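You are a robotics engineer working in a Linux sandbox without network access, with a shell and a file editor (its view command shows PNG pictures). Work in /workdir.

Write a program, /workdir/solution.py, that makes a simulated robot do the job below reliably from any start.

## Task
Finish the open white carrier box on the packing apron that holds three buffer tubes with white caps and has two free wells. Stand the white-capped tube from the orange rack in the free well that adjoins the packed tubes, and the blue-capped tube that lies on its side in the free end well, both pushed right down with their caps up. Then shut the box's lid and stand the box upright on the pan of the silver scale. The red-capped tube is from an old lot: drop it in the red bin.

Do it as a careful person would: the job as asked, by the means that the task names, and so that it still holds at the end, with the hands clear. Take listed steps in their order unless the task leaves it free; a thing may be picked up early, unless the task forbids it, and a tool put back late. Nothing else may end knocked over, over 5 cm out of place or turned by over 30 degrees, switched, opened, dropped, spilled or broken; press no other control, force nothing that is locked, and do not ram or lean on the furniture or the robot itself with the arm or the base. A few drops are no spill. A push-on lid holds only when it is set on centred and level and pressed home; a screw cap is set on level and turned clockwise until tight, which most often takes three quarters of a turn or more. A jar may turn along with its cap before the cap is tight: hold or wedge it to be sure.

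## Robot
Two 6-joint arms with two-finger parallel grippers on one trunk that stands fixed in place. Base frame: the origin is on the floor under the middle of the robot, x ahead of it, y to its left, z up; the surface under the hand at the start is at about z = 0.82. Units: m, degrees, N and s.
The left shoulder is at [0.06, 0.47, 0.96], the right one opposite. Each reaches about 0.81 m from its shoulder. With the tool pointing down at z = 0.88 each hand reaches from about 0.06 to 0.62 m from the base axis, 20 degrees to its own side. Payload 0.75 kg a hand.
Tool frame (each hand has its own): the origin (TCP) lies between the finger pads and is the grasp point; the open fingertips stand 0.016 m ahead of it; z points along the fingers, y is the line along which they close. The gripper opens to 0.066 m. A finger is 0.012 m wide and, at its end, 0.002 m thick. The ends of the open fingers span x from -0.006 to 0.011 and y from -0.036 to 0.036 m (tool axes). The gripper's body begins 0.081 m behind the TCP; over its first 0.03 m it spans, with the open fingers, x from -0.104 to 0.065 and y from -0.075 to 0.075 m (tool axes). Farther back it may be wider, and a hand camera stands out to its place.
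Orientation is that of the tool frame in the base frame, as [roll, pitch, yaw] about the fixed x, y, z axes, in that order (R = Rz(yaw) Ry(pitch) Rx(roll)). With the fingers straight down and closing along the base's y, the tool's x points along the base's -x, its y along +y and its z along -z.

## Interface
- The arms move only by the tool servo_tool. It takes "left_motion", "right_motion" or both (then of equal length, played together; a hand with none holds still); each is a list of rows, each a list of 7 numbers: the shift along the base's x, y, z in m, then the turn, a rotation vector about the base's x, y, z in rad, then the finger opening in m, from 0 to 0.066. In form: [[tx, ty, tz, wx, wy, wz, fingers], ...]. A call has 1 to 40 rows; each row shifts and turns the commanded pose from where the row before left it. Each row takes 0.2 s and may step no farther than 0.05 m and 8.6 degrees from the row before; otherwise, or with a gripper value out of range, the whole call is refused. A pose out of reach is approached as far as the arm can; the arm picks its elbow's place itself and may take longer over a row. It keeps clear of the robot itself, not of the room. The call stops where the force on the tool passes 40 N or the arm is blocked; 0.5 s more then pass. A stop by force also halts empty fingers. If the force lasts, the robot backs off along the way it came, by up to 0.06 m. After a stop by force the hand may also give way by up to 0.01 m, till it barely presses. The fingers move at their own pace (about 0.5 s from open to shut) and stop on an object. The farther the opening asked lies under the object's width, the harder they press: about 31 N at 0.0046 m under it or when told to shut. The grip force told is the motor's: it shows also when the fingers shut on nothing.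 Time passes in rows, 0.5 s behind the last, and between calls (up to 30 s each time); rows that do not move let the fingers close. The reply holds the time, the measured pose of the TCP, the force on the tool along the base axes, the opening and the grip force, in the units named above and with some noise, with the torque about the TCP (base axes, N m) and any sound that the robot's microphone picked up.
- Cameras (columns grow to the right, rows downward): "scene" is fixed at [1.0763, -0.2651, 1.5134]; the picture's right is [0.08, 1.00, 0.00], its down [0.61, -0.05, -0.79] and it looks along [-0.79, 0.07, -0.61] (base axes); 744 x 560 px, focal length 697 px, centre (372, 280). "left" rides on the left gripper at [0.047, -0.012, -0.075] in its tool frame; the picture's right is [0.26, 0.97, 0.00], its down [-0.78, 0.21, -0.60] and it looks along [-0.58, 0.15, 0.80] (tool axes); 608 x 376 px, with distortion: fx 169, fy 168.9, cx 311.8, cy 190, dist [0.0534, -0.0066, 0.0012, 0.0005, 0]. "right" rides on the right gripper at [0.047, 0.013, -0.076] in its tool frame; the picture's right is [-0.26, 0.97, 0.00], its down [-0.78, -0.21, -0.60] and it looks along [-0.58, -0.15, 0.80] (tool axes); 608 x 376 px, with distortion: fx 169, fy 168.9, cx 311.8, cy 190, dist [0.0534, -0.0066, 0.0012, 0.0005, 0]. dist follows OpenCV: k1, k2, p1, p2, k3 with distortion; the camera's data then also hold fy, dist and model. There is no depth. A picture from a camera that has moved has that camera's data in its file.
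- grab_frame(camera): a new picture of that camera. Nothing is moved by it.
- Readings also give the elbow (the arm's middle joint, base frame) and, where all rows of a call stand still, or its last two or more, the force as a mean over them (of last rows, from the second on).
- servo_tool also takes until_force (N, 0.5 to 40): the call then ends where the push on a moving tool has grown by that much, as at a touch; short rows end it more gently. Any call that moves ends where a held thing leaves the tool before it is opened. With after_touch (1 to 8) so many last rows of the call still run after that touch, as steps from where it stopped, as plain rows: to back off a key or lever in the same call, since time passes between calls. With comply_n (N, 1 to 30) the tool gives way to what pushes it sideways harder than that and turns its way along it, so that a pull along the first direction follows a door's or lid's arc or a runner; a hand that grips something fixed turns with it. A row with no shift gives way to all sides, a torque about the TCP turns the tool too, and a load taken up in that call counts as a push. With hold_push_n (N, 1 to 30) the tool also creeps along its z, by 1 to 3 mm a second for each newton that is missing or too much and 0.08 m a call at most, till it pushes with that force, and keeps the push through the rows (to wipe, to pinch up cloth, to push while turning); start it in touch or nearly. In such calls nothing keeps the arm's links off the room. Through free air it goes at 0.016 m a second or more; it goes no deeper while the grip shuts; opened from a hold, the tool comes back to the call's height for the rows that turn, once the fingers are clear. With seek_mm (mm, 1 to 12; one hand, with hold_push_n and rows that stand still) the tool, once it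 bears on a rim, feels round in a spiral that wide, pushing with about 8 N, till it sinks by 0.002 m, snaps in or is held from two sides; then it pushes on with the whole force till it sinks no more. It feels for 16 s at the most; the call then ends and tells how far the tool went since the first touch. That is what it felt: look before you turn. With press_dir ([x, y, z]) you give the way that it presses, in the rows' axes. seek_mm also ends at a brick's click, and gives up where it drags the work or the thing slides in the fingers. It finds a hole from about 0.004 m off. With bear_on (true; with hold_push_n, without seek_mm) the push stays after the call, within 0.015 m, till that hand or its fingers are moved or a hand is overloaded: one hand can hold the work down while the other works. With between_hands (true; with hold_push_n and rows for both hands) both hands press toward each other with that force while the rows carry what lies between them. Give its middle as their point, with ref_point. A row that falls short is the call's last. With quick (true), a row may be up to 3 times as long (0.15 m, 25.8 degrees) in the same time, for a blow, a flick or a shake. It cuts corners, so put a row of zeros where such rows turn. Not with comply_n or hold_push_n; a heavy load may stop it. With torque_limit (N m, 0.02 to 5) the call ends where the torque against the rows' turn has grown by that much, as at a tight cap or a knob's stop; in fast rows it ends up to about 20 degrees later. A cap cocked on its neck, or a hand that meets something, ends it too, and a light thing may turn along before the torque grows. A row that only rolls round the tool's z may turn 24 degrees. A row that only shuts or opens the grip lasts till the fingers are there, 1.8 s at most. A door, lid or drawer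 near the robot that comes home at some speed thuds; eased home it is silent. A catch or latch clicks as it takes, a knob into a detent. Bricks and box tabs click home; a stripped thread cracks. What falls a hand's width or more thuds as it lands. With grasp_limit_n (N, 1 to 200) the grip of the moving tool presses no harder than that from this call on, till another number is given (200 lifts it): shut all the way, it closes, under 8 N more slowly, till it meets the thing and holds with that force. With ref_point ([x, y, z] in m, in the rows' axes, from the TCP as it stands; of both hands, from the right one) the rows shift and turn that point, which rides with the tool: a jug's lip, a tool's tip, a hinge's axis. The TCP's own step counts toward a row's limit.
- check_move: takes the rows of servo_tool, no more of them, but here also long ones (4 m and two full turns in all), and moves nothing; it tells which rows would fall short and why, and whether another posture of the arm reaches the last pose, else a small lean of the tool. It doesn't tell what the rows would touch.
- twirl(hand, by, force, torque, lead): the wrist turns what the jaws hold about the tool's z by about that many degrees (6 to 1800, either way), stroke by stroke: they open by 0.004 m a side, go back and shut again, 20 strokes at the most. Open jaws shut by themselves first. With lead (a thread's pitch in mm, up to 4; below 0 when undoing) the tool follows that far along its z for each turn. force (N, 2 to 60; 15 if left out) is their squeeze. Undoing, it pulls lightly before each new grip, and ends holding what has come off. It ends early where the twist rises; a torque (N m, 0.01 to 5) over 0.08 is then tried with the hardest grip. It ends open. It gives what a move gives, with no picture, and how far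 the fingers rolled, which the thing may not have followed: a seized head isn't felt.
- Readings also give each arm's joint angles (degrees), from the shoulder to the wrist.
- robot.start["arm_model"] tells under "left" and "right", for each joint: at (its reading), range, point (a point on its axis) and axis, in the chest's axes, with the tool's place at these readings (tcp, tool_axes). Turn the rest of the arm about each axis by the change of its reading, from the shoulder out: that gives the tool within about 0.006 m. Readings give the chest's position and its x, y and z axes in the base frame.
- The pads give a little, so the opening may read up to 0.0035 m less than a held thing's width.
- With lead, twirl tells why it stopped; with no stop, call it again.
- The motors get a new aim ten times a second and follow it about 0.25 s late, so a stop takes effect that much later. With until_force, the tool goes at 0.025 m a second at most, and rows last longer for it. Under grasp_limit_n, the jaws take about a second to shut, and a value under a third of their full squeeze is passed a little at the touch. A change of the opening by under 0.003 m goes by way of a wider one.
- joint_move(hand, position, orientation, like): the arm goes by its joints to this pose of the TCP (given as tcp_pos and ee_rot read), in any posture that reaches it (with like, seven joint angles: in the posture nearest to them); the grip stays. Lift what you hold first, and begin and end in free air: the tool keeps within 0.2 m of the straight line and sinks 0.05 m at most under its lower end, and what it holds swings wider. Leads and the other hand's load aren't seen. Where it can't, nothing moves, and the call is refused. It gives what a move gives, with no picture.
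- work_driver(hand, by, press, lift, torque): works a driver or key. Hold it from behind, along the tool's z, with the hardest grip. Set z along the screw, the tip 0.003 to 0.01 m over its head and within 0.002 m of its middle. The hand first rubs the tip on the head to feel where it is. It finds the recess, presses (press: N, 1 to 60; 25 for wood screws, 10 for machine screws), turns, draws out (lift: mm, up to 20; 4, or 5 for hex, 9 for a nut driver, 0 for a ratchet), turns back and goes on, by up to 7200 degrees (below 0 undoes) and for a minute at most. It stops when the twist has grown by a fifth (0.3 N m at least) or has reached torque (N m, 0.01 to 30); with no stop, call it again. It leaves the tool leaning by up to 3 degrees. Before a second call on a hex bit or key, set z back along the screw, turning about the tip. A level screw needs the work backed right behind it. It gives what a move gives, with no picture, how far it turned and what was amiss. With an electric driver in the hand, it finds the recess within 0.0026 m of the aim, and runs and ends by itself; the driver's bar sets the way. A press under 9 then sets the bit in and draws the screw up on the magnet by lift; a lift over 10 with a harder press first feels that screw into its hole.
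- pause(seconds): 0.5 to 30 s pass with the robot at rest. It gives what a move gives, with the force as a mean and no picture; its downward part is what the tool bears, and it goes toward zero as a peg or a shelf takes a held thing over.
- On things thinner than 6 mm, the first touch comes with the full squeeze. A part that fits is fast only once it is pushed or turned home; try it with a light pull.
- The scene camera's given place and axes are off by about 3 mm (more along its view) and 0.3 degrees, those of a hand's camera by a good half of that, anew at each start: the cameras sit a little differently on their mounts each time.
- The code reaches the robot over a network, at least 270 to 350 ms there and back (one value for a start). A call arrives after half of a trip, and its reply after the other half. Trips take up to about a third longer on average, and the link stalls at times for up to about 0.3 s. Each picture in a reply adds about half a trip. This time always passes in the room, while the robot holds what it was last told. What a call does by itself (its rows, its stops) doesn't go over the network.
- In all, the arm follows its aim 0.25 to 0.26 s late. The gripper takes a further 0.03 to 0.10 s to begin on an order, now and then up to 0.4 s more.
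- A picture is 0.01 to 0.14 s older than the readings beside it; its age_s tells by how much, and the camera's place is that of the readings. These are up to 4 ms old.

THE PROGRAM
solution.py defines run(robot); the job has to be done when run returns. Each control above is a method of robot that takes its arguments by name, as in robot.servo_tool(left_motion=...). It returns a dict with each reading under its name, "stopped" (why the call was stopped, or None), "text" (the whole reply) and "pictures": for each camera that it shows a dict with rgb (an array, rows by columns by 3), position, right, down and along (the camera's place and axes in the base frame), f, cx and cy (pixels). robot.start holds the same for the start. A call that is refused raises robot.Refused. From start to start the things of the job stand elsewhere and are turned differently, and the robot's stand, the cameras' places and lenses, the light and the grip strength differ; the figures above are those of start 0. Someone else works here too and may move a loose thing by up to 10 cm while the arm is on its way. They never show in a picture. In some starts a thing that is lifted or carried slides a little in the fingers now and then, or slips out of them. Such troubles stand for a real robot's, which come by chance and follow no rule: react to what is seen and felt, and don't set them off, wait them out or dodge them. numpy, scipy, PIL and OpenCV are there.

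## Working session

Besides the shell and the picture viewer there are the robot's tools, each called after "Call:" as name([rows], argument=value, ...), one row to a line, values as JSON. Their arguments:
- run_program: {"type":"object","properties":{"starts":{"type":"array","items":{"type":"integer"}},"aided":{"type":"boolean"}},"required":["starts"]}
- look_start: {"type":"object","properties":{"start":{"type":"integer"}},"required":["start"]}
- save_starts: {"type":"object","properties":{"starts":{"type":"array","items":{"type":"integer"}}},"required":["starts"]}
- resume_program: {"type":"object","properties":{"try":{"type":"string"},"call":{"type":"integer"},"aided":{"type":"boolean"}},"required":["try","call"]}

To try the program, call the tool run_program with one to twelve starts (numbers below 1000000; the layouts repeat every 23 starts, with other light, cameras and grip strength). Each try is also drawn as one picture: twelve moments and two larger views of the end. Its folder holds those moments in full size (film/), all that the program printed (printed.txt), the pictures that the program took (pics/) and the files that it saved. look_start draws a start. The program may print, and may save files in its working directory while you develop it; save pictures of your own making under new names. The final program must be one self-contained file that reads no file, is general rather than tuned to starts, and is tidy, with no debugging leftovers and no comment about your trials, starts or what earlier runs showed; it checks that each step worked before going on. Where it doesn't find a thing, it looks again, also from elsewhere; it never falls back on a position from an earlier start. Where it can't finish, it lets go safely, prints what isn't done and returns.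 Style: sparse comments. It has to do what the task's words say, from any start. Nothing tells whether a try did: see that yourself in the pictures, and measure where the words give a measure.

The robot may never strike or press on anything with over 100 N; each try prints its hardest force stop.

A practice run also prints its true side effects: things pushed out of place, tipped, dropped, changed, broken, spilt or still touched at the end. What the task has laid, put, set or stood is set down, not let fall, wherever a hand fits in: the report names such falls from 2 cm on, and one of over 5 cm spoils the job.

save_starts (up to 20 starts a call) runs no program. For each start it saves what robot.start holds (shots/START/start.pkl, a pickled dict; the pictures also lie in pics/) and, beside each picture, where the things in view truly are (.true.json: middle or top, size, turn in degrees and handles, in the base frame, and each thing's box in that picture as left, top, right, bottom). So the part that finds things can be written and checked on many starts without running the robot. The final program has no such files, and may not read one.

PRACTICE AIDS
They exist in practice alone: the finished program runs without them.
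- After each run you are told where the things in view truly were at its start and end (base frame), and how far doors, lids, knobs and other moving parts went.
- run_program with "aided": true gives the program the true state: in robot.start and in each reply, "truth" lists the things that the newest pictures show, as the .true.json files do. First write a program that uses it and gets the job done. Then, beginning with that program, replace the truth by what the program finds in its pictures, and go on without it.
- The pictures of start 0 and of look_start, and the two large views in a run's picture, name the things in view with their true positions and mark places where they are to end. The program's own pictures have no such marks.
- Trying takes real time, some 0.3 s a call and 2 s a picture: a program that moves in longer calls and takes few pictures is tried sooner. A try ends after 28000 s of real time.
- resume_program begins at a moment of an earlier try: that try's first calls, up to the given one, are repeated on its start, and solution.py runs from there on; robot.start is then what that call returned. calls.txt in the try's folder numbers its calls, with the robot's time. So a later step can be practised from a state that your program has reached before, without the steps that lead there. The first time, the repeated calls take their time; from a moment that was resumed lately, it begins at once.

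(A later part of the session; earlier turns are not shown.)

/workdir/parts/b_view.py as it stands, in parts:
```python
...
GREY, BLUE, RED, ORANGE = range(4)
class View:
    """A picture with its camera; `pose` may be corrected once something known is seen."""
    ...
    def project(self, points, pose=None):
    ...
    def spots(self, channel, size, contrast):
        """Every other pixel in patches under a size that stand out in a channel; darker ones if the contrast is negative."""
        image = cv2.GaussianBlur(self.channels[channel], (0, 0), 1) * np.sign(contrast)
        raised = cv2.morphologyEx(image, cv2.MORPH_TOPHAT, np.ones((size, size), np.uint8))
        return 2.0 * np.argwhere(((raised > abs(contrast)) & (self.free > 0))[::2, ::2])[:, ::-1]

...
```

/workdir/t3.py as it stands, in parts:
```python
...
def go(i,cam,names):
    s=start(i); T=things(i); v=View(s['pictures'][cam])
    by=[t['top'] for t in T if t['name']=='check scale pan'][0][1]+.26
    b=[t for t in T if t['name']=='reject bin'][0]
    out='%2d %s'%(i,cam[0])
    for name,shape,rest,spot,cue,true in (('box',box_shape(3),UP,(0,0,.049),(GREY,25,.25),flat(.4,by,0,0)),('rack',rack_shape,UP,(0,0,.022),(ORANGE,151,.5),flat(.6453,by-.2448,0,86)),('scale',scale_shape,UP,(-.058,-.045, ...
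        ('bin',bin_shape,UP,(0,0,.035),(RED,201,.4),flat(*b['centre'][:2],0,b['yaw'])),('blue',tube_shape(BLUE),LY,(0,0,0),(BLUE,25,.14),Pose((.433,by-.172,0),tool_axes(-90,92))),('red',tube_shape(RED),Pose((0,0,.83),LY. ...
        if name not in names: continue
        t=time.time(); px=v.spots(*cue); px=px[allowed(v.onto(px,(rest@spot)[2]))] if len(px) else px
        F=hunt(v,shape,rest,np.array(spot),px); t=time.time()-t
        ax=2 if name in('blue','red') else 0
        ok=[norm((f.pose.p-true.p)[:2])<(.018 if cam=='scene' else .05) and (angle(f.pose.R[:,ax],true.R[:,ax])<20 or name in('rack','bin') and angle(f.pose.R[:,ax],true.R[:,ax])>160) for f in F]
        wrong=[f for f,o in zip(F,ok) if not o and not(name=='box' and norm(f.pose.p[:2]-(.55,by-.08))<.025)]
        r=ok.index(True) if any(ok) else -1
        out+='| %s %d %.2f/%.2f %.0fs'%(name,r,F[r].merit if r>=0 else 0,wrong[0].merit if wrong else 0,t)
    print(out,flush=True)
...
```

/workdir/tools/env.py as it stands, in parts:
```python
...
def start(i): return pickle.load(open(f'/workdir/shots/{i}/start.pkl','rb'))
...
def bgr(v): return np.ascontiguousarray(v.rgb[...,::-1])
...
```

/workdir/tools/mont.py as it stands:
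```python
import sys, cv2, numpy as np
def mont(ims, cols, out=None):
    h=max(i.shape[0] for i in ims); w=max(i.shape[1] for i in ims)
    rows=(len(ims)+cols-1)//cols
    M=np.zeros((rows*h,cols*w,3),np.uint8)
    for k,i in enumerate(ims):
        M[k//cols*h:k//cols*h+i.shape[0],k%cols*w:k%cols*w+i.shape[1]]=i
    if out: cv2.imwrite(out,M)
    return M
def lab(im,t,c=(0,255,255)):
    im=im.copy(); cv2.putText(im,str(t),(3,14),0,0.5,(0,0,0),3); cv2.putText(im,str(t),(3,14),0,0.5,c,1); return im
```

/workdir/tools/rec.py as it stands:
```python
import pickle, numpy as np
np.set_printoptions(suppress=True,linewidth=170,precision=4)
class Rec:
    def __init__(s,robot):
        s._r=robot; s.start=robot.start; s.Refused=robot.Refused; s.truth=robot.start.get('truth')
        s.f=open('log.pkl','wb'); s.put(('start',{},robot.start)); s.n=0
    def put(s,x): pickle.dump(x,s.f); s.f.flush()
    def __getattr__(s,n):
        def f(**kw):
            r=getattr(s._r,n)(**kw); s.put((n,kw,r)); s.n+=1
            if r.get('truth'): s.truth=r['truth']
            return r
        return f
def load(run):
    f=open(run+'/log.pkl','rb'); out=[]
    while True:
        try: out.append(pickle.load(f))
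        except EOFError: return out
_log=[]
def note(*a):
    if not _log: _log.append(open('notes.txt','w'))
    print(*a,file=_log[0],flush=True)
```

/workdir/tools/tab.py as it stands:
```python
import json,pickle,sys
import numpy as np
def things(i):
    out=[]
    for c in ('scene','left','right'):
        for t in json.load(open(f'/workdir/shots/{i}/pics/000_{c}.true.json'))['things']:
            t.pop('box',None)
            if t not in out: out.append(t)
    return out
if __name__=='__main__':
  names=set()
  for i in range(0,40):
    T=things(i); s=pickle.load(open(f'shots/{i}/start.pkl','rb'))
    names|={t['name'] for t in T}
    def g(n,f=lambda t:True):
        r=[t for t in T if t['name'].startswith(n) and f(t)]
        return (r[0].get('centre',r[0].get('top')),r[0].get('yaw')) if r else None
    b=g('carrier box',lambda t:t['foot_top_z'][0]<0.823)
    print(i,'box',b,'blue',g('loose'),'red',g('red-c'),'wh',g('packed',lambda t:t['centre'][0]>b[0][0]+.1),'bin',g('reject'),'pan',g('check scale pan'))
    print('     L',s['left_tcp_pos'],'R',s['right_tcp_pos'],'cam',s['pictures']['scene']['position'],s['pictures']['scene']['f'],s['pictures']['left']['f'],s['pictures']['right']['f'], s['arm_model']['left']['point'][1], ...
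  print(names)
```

View /workdir/v/a.png

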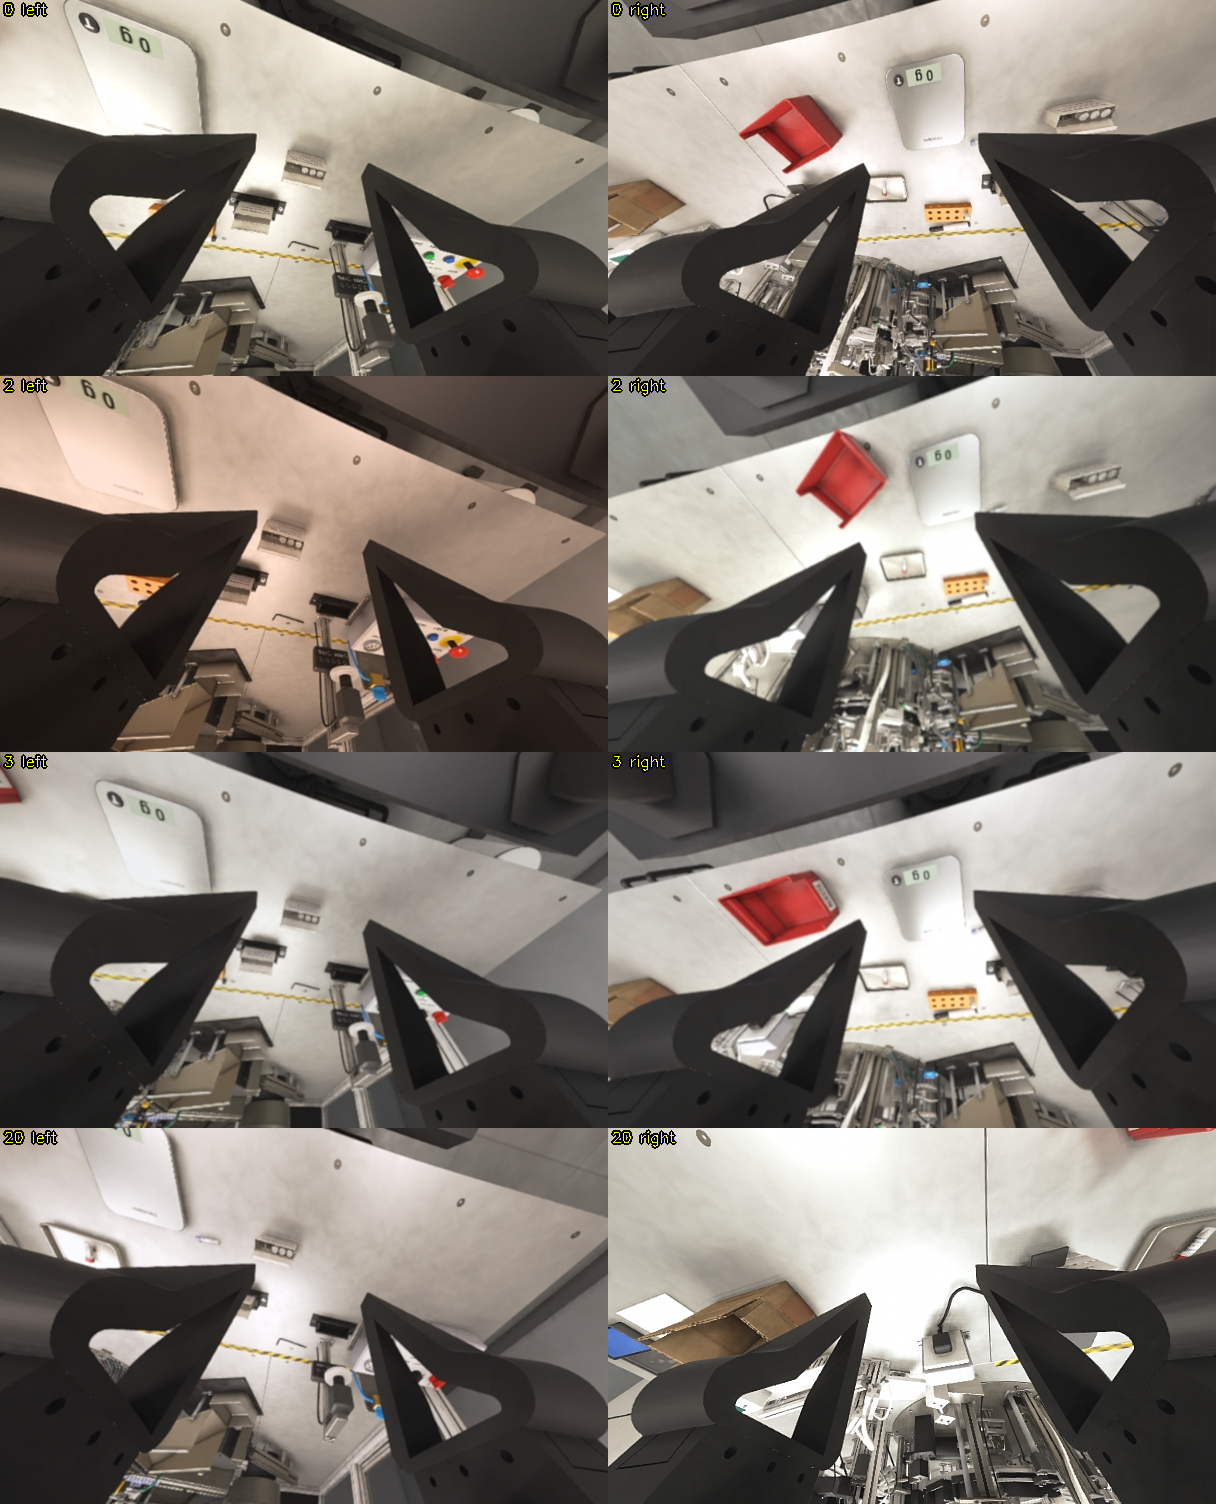

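```bash
cd /workdir && python - <<'E'
exec(open('tools/env.py').read())
from tab import things
ims=[]
for i in (0,2,3,5,12,20,21,7,9):
    s=start(i); ims.append(lab(cv2.resize(bgr(View(s['pictures']['scene'])),(620,467),interpolation=cv2.INTER_AREA),f'{i}'))
mont(ims,3,'v/a.png')
E
```

```text
(no output)
```

View /workdir/v/a.png

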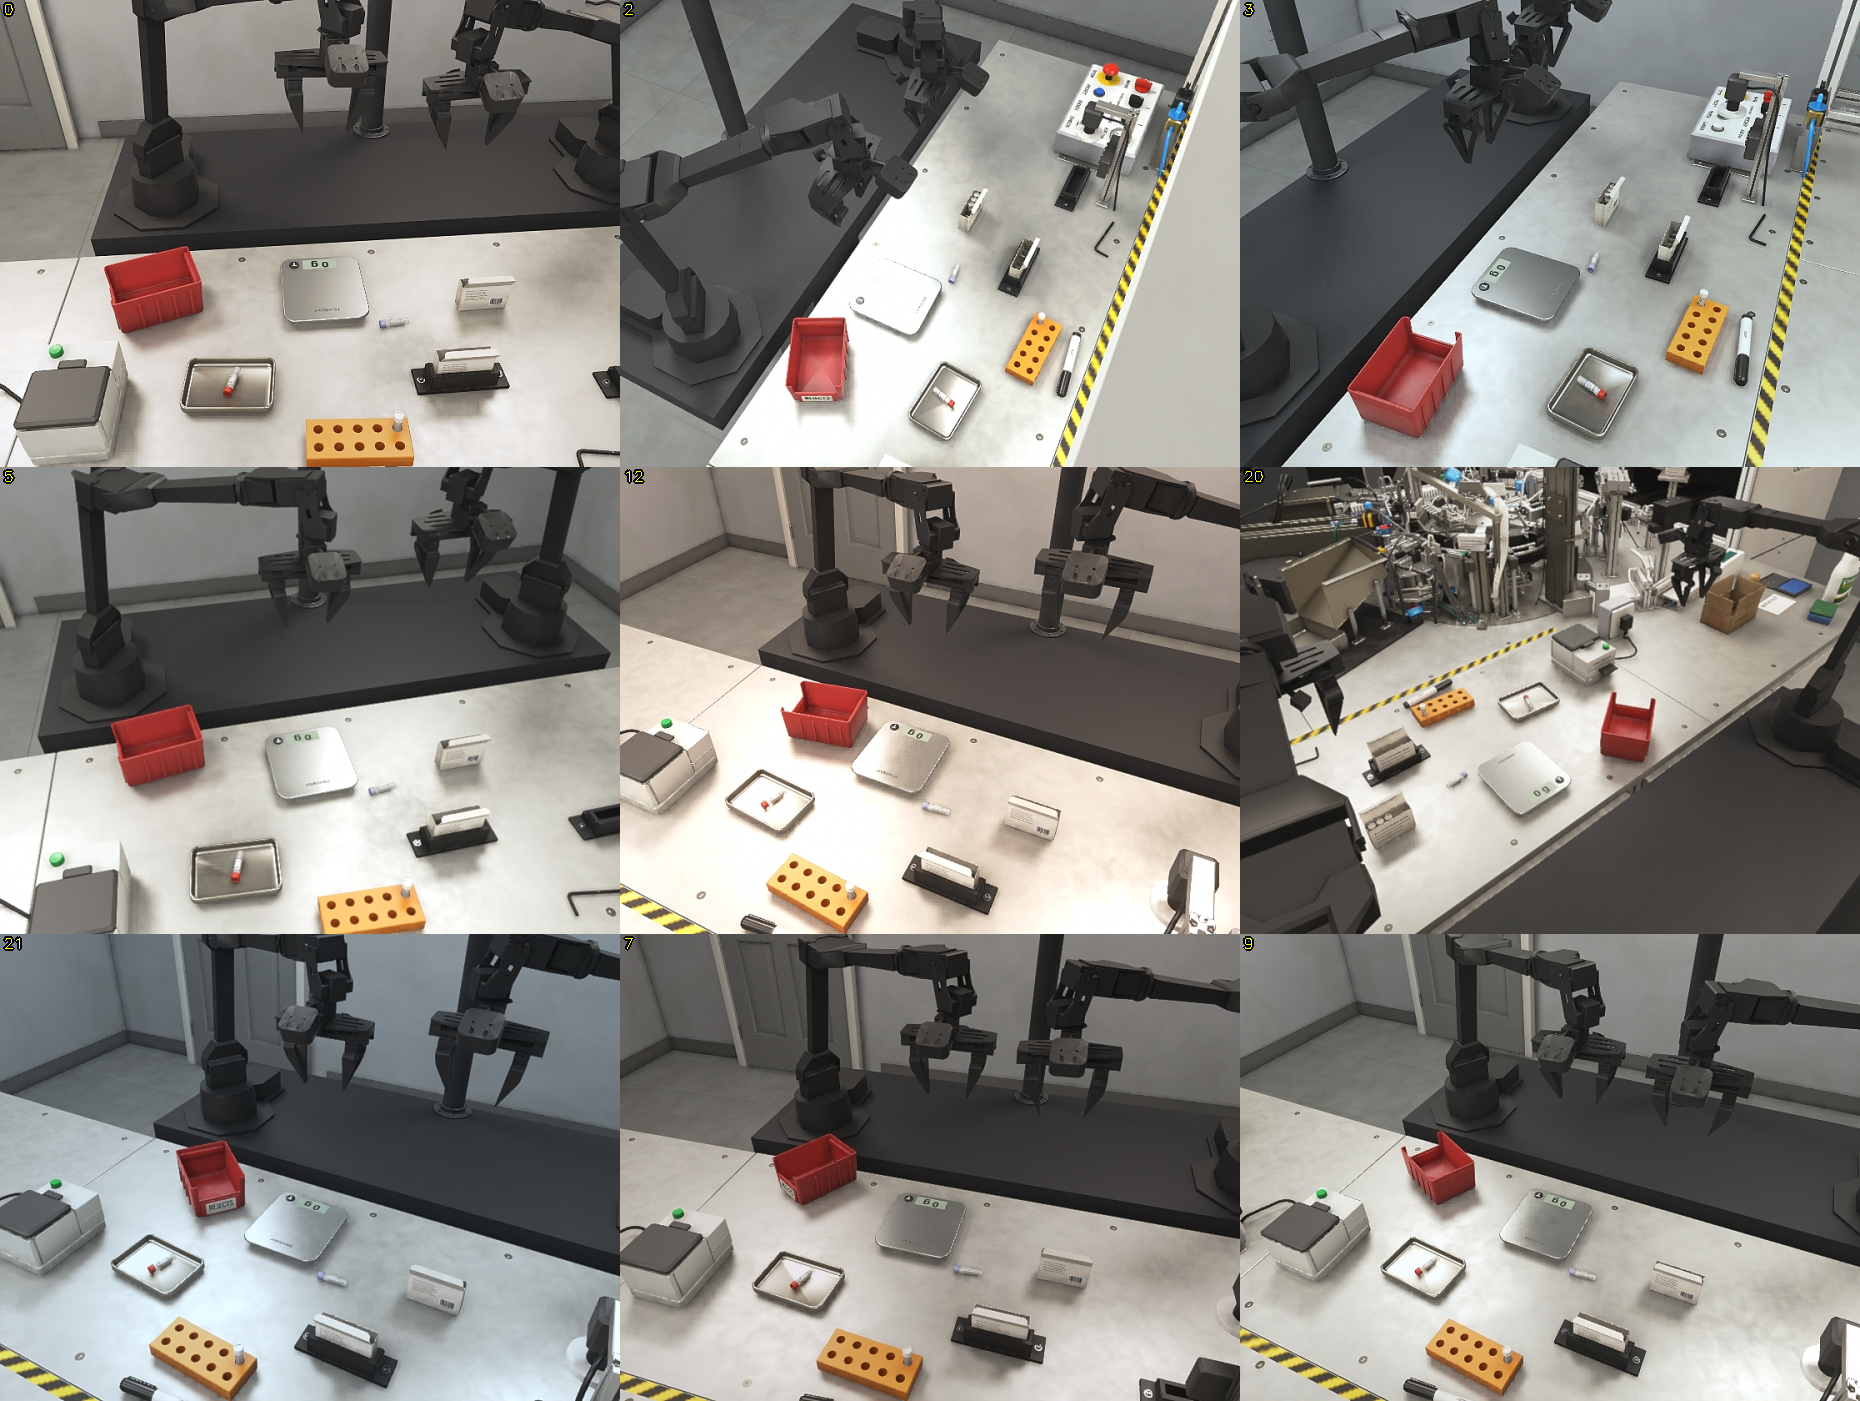

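```bash
cd /workdir && cat > t4.py <<'E'
exec(open('tools/env.py').read())
from tab import things
def level(v,ch,size,sign,px,r=3):
    image=cv2.GaussianBlur(v.channels[ch],(0,0),1)*sign
    t=cv2.morphologyEx(image,cv2.MORPH_TOPHAT,np.ones((size,size),np.uint8))
    u,w=np.round(px).astype(int)
    if not(0<=u<v.width and 0<=w<v.height): return -1
    return t[max(w-r,0):w+r+1,max(u-r,0):u+r+1].max()
for i in range(40):
    s=start(i); T=things(i); v=View(s['pictures']['scene'])
    by=[t['top'] for t in T if t['name']=='check scale pan'][0][1]+.26
    print(i,'rack %.2f'%level(v,ORANGE,151,1,v.project(np.array([.6453,by-.2448,.842]))),'scale',*['%.2f'%level(v,GREY,k,-1,v.project(np.array([.292,by-.305,.84]))) for k in (15,21,31)],
      'blue %.2f'%level(v,BLUE,25,1,v.project(np.array([.433,by-.172,.8265])),5),'red %.2f'%level(v,RED,25,1,v.project(np.array([.549,by-.415,.83])),5), len(v.spots(ORANGE,151,.3)),len(v.spots(GREY,21,-.25)))
E
python t4.py | paste - - | column -t
```

```text
bash: column: command not found
```

```bash
cd /workdir && python t4.py
```

```text
0 rack 0.55 scale 0.65 0.65 0.76 blue 0.40 red 0.76 3964 8653
1 rack 0.82 scale 0.70 0.70 0.70 blue 0.35 red 0.66 4646 9953
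2 rack 0.98 scale 0.42 0.42 0.42 blue 0.38 red 0.60 3882 8691
3 rack 0.84 scale 0.65 0.66 0.67 blue 0.45 red 0.68 6232 9523
4 rack 1.12 scale 0.48 0.53 0.53 blue 0.44 red 0.67 3885 9240
5 rack 0.53 scale 0.54 0.54 0.55 blue 0.32 red 0.70 3481 7872
6 rack 0.94 scale 0.65 0.66 0.67 blue 0.48 red 0.72 3252 8980
7 rack 0.74 scale 0.68 0.68 0.80 blue 0.41 red 0.63 3153 9647
8 rack 0.77 scale 0.71 0.71 0.72 blue 0.50 red 0.68 5139 9452
9 rack 0.90 scale 0.82 0.84 0.85 blue 0.37 red 0.54 2877 10275
10 rack 0.99 scale 0.80 0.80 0.80 blue 0.41 red 0.68 4860 11146
11 rack 0.69 scale 0.48 0.57 0.63 blue 0.48 red 0.64 3222 10095
12 rack 0.54 scale 0.92 0.92 0.92 blue 0.43 red 0.46 3242 10700
13 rack 0.88 scale 0.69 0.74 0.82 blue 0.50 red 0.73 5461 9011
14 rack 0.99 scale 0.62 0.70 0.77 blue 0.39 red 0.66 5090 10455
15 rack 0.98 scale 0.66 0.69 0.85 blue 0.47 red 0.63 3589 9102
16 rack 1.05 scale 0.77 0.77 0.78 blue 0.44 red 0.63 5509 8004
17 rack 1.12 scale 0.53 0.53 0.53 blue 0.43 red 0.65 4894 9493
18 rack 0.82 scale 0.75 0.78 0.82 blue 0.46 red 0.70 4770 7637
19 rack 1.08 scale 0.75 0.82 0.86 blue 0.46 red 0.65 3713 8309
20 rack 0.99 scale 0.81 0.81 0.81 blue 0.20 red 0.29 7179 18113
21 rack 0.47 scale 0.80 0.80 0.81 blue 0.34 red 0.60 3196 10050
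22 rack 0.76 scale 0.78 0.78 0.78 blue 0.32 red 0.50 3466 9794
23 rack 0.96 scale 0.79 0.79 0.79 blue 0.35 red 0.74 5325 8687
24 rack 0.81 scale 0.67 0.67 0.67 blue 0.51 red 0.68 5818 8559
25 rack 1.07 scale 0.55 0.55 0.58 blue 0.51 red 0.70 5182 9739
26 rack 0.56 scale 0.95 0.95 0.95 blue 0.35 red 0.54 3240 10057
27 rack 1.00 scale 0.79 0.79 0.81 blue 0.44 red 0.68 5140 7981
28 rack 0.87 scale 0.59 0.63 0.64 blue 0.43 red 0.66 4304 8562
29 rack 1.11 scale 0.76 0.82 0.82 blue 0.49 red 0.66 5072 7582
30 rack 0.86 scale 0.76 0.76 0.79 blue 0.44 red 0.62 5664 8485
31 rack 0.81 scale 0.70 0.70 0.70 blue 0.33 red 0.60 4408 9619
32 rack 0.42 scale 0.90 0.90 0.90 blue 0.34 red 0.73 4367 7967
33 rack 0.94 scale 0.61 0.62 0.76 blue 0.41 red 0.72 2597 9336
34 rack 0.57 scale 0.90 0.90 0.90 blue 0.35 red 0.71 4257 7608
35 rack 0.85 scale 0.53 0.58 0.65 blue 0.45 red 0.67 3500 9542
36 rack 1.07 scale 0.63 0.68 0.68 blue 0.47 red 0.69 7278 8892
37 rack 1.00 scale 0.67 0.67 0.67 blue 0.31 red 0.73 4127 7430
38 rack 0.89 scale 0.68 0.72 0.72 blue 0.49 red 0.69 4504 7987
39 rack 0.53 scale 0.73 0.73 0.73 blue 0.43 red 0.47 4281 11449
```

```bash
cd /workdir && export OMP_NUM_THREADS=1 && sed -i 's/(ORANGE,151,.5)/(ORANGE,151,.3)/; s/(GREY,31,-.3)/(GREY,17,-.33)/' t3.py && (python t3.py scene rack,scale 0 2 5 12 20 21 23 25 26 28 > v/l.txt 2>&1 & python t3.py scene rack,scale 29 30 31 32 33 34 35 37 38 39 > v/r.txt 2>&1; wait; cat v/l.txt v/r.txt)
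```

```text
 0 s| rack 0 0.78/0.53 4s| scale 0 0.60/0.47 5s
 2 s| rack 0 0.66/0.34 4s| scale -1 0.00/0.41 5s
 5 s| rack 0 0.52/0.38 3s| scale 0 0.48/0.37 5s
12 s| rack 0 0.63/0.37 3s| scale 0 0.61/0.38 5s
20 s| rack 0 0.41/0.24 2s| scale -1 0.00/0.31 4s
21 s| rack 0 0.48/0.27 3s| scale -1 0.00/0.32 4s
23 s| rack 0 0.45/0.31 3s| scale 0 0.57/0.32 4s
25 s| rack 0 0.51/0.36 4s| scale 0 0.57/0.34 4s
26 s| rack 0 0.54/0.28 3s| scale 0 0.55/0.37 5s
28 s| rack 0 0.41/0.18 4s| scale 0 0.63/0.28 5s
29 s| rack 0 0.56/0.25 4s| scale 0 0.70/0.33 5s
30 s| rack 0 0.52/0.34 4s| scale 0 0.65/0.30 5s
31 s| rack 0 0.59/0.26 4s| scale 0 0.50/0.44 5s
32 s| rack 0 0.64/0.41 3s| scale 0 0.57/0.34 4s
33 s| rack 0 0.65/0.38 2s| scale 0 0.58/0.44 5s
34 s| rack 0 0.64/0.44 3s| scale 0 0.60/0.44 4s
35 s| rack 0 0.55/0.34 3s| scale 0 0.60/0.36 4s
37 s| rack 0 0.69/0.51 3s| scale 0 0.63/0.30 4s
38 s| rack 0 0.63/0.33 3s| scale 0 0.66/0.39 4s
39 s| rack 0 0.60/0.38 3s| scale 0 0.59/0.36 5s
```

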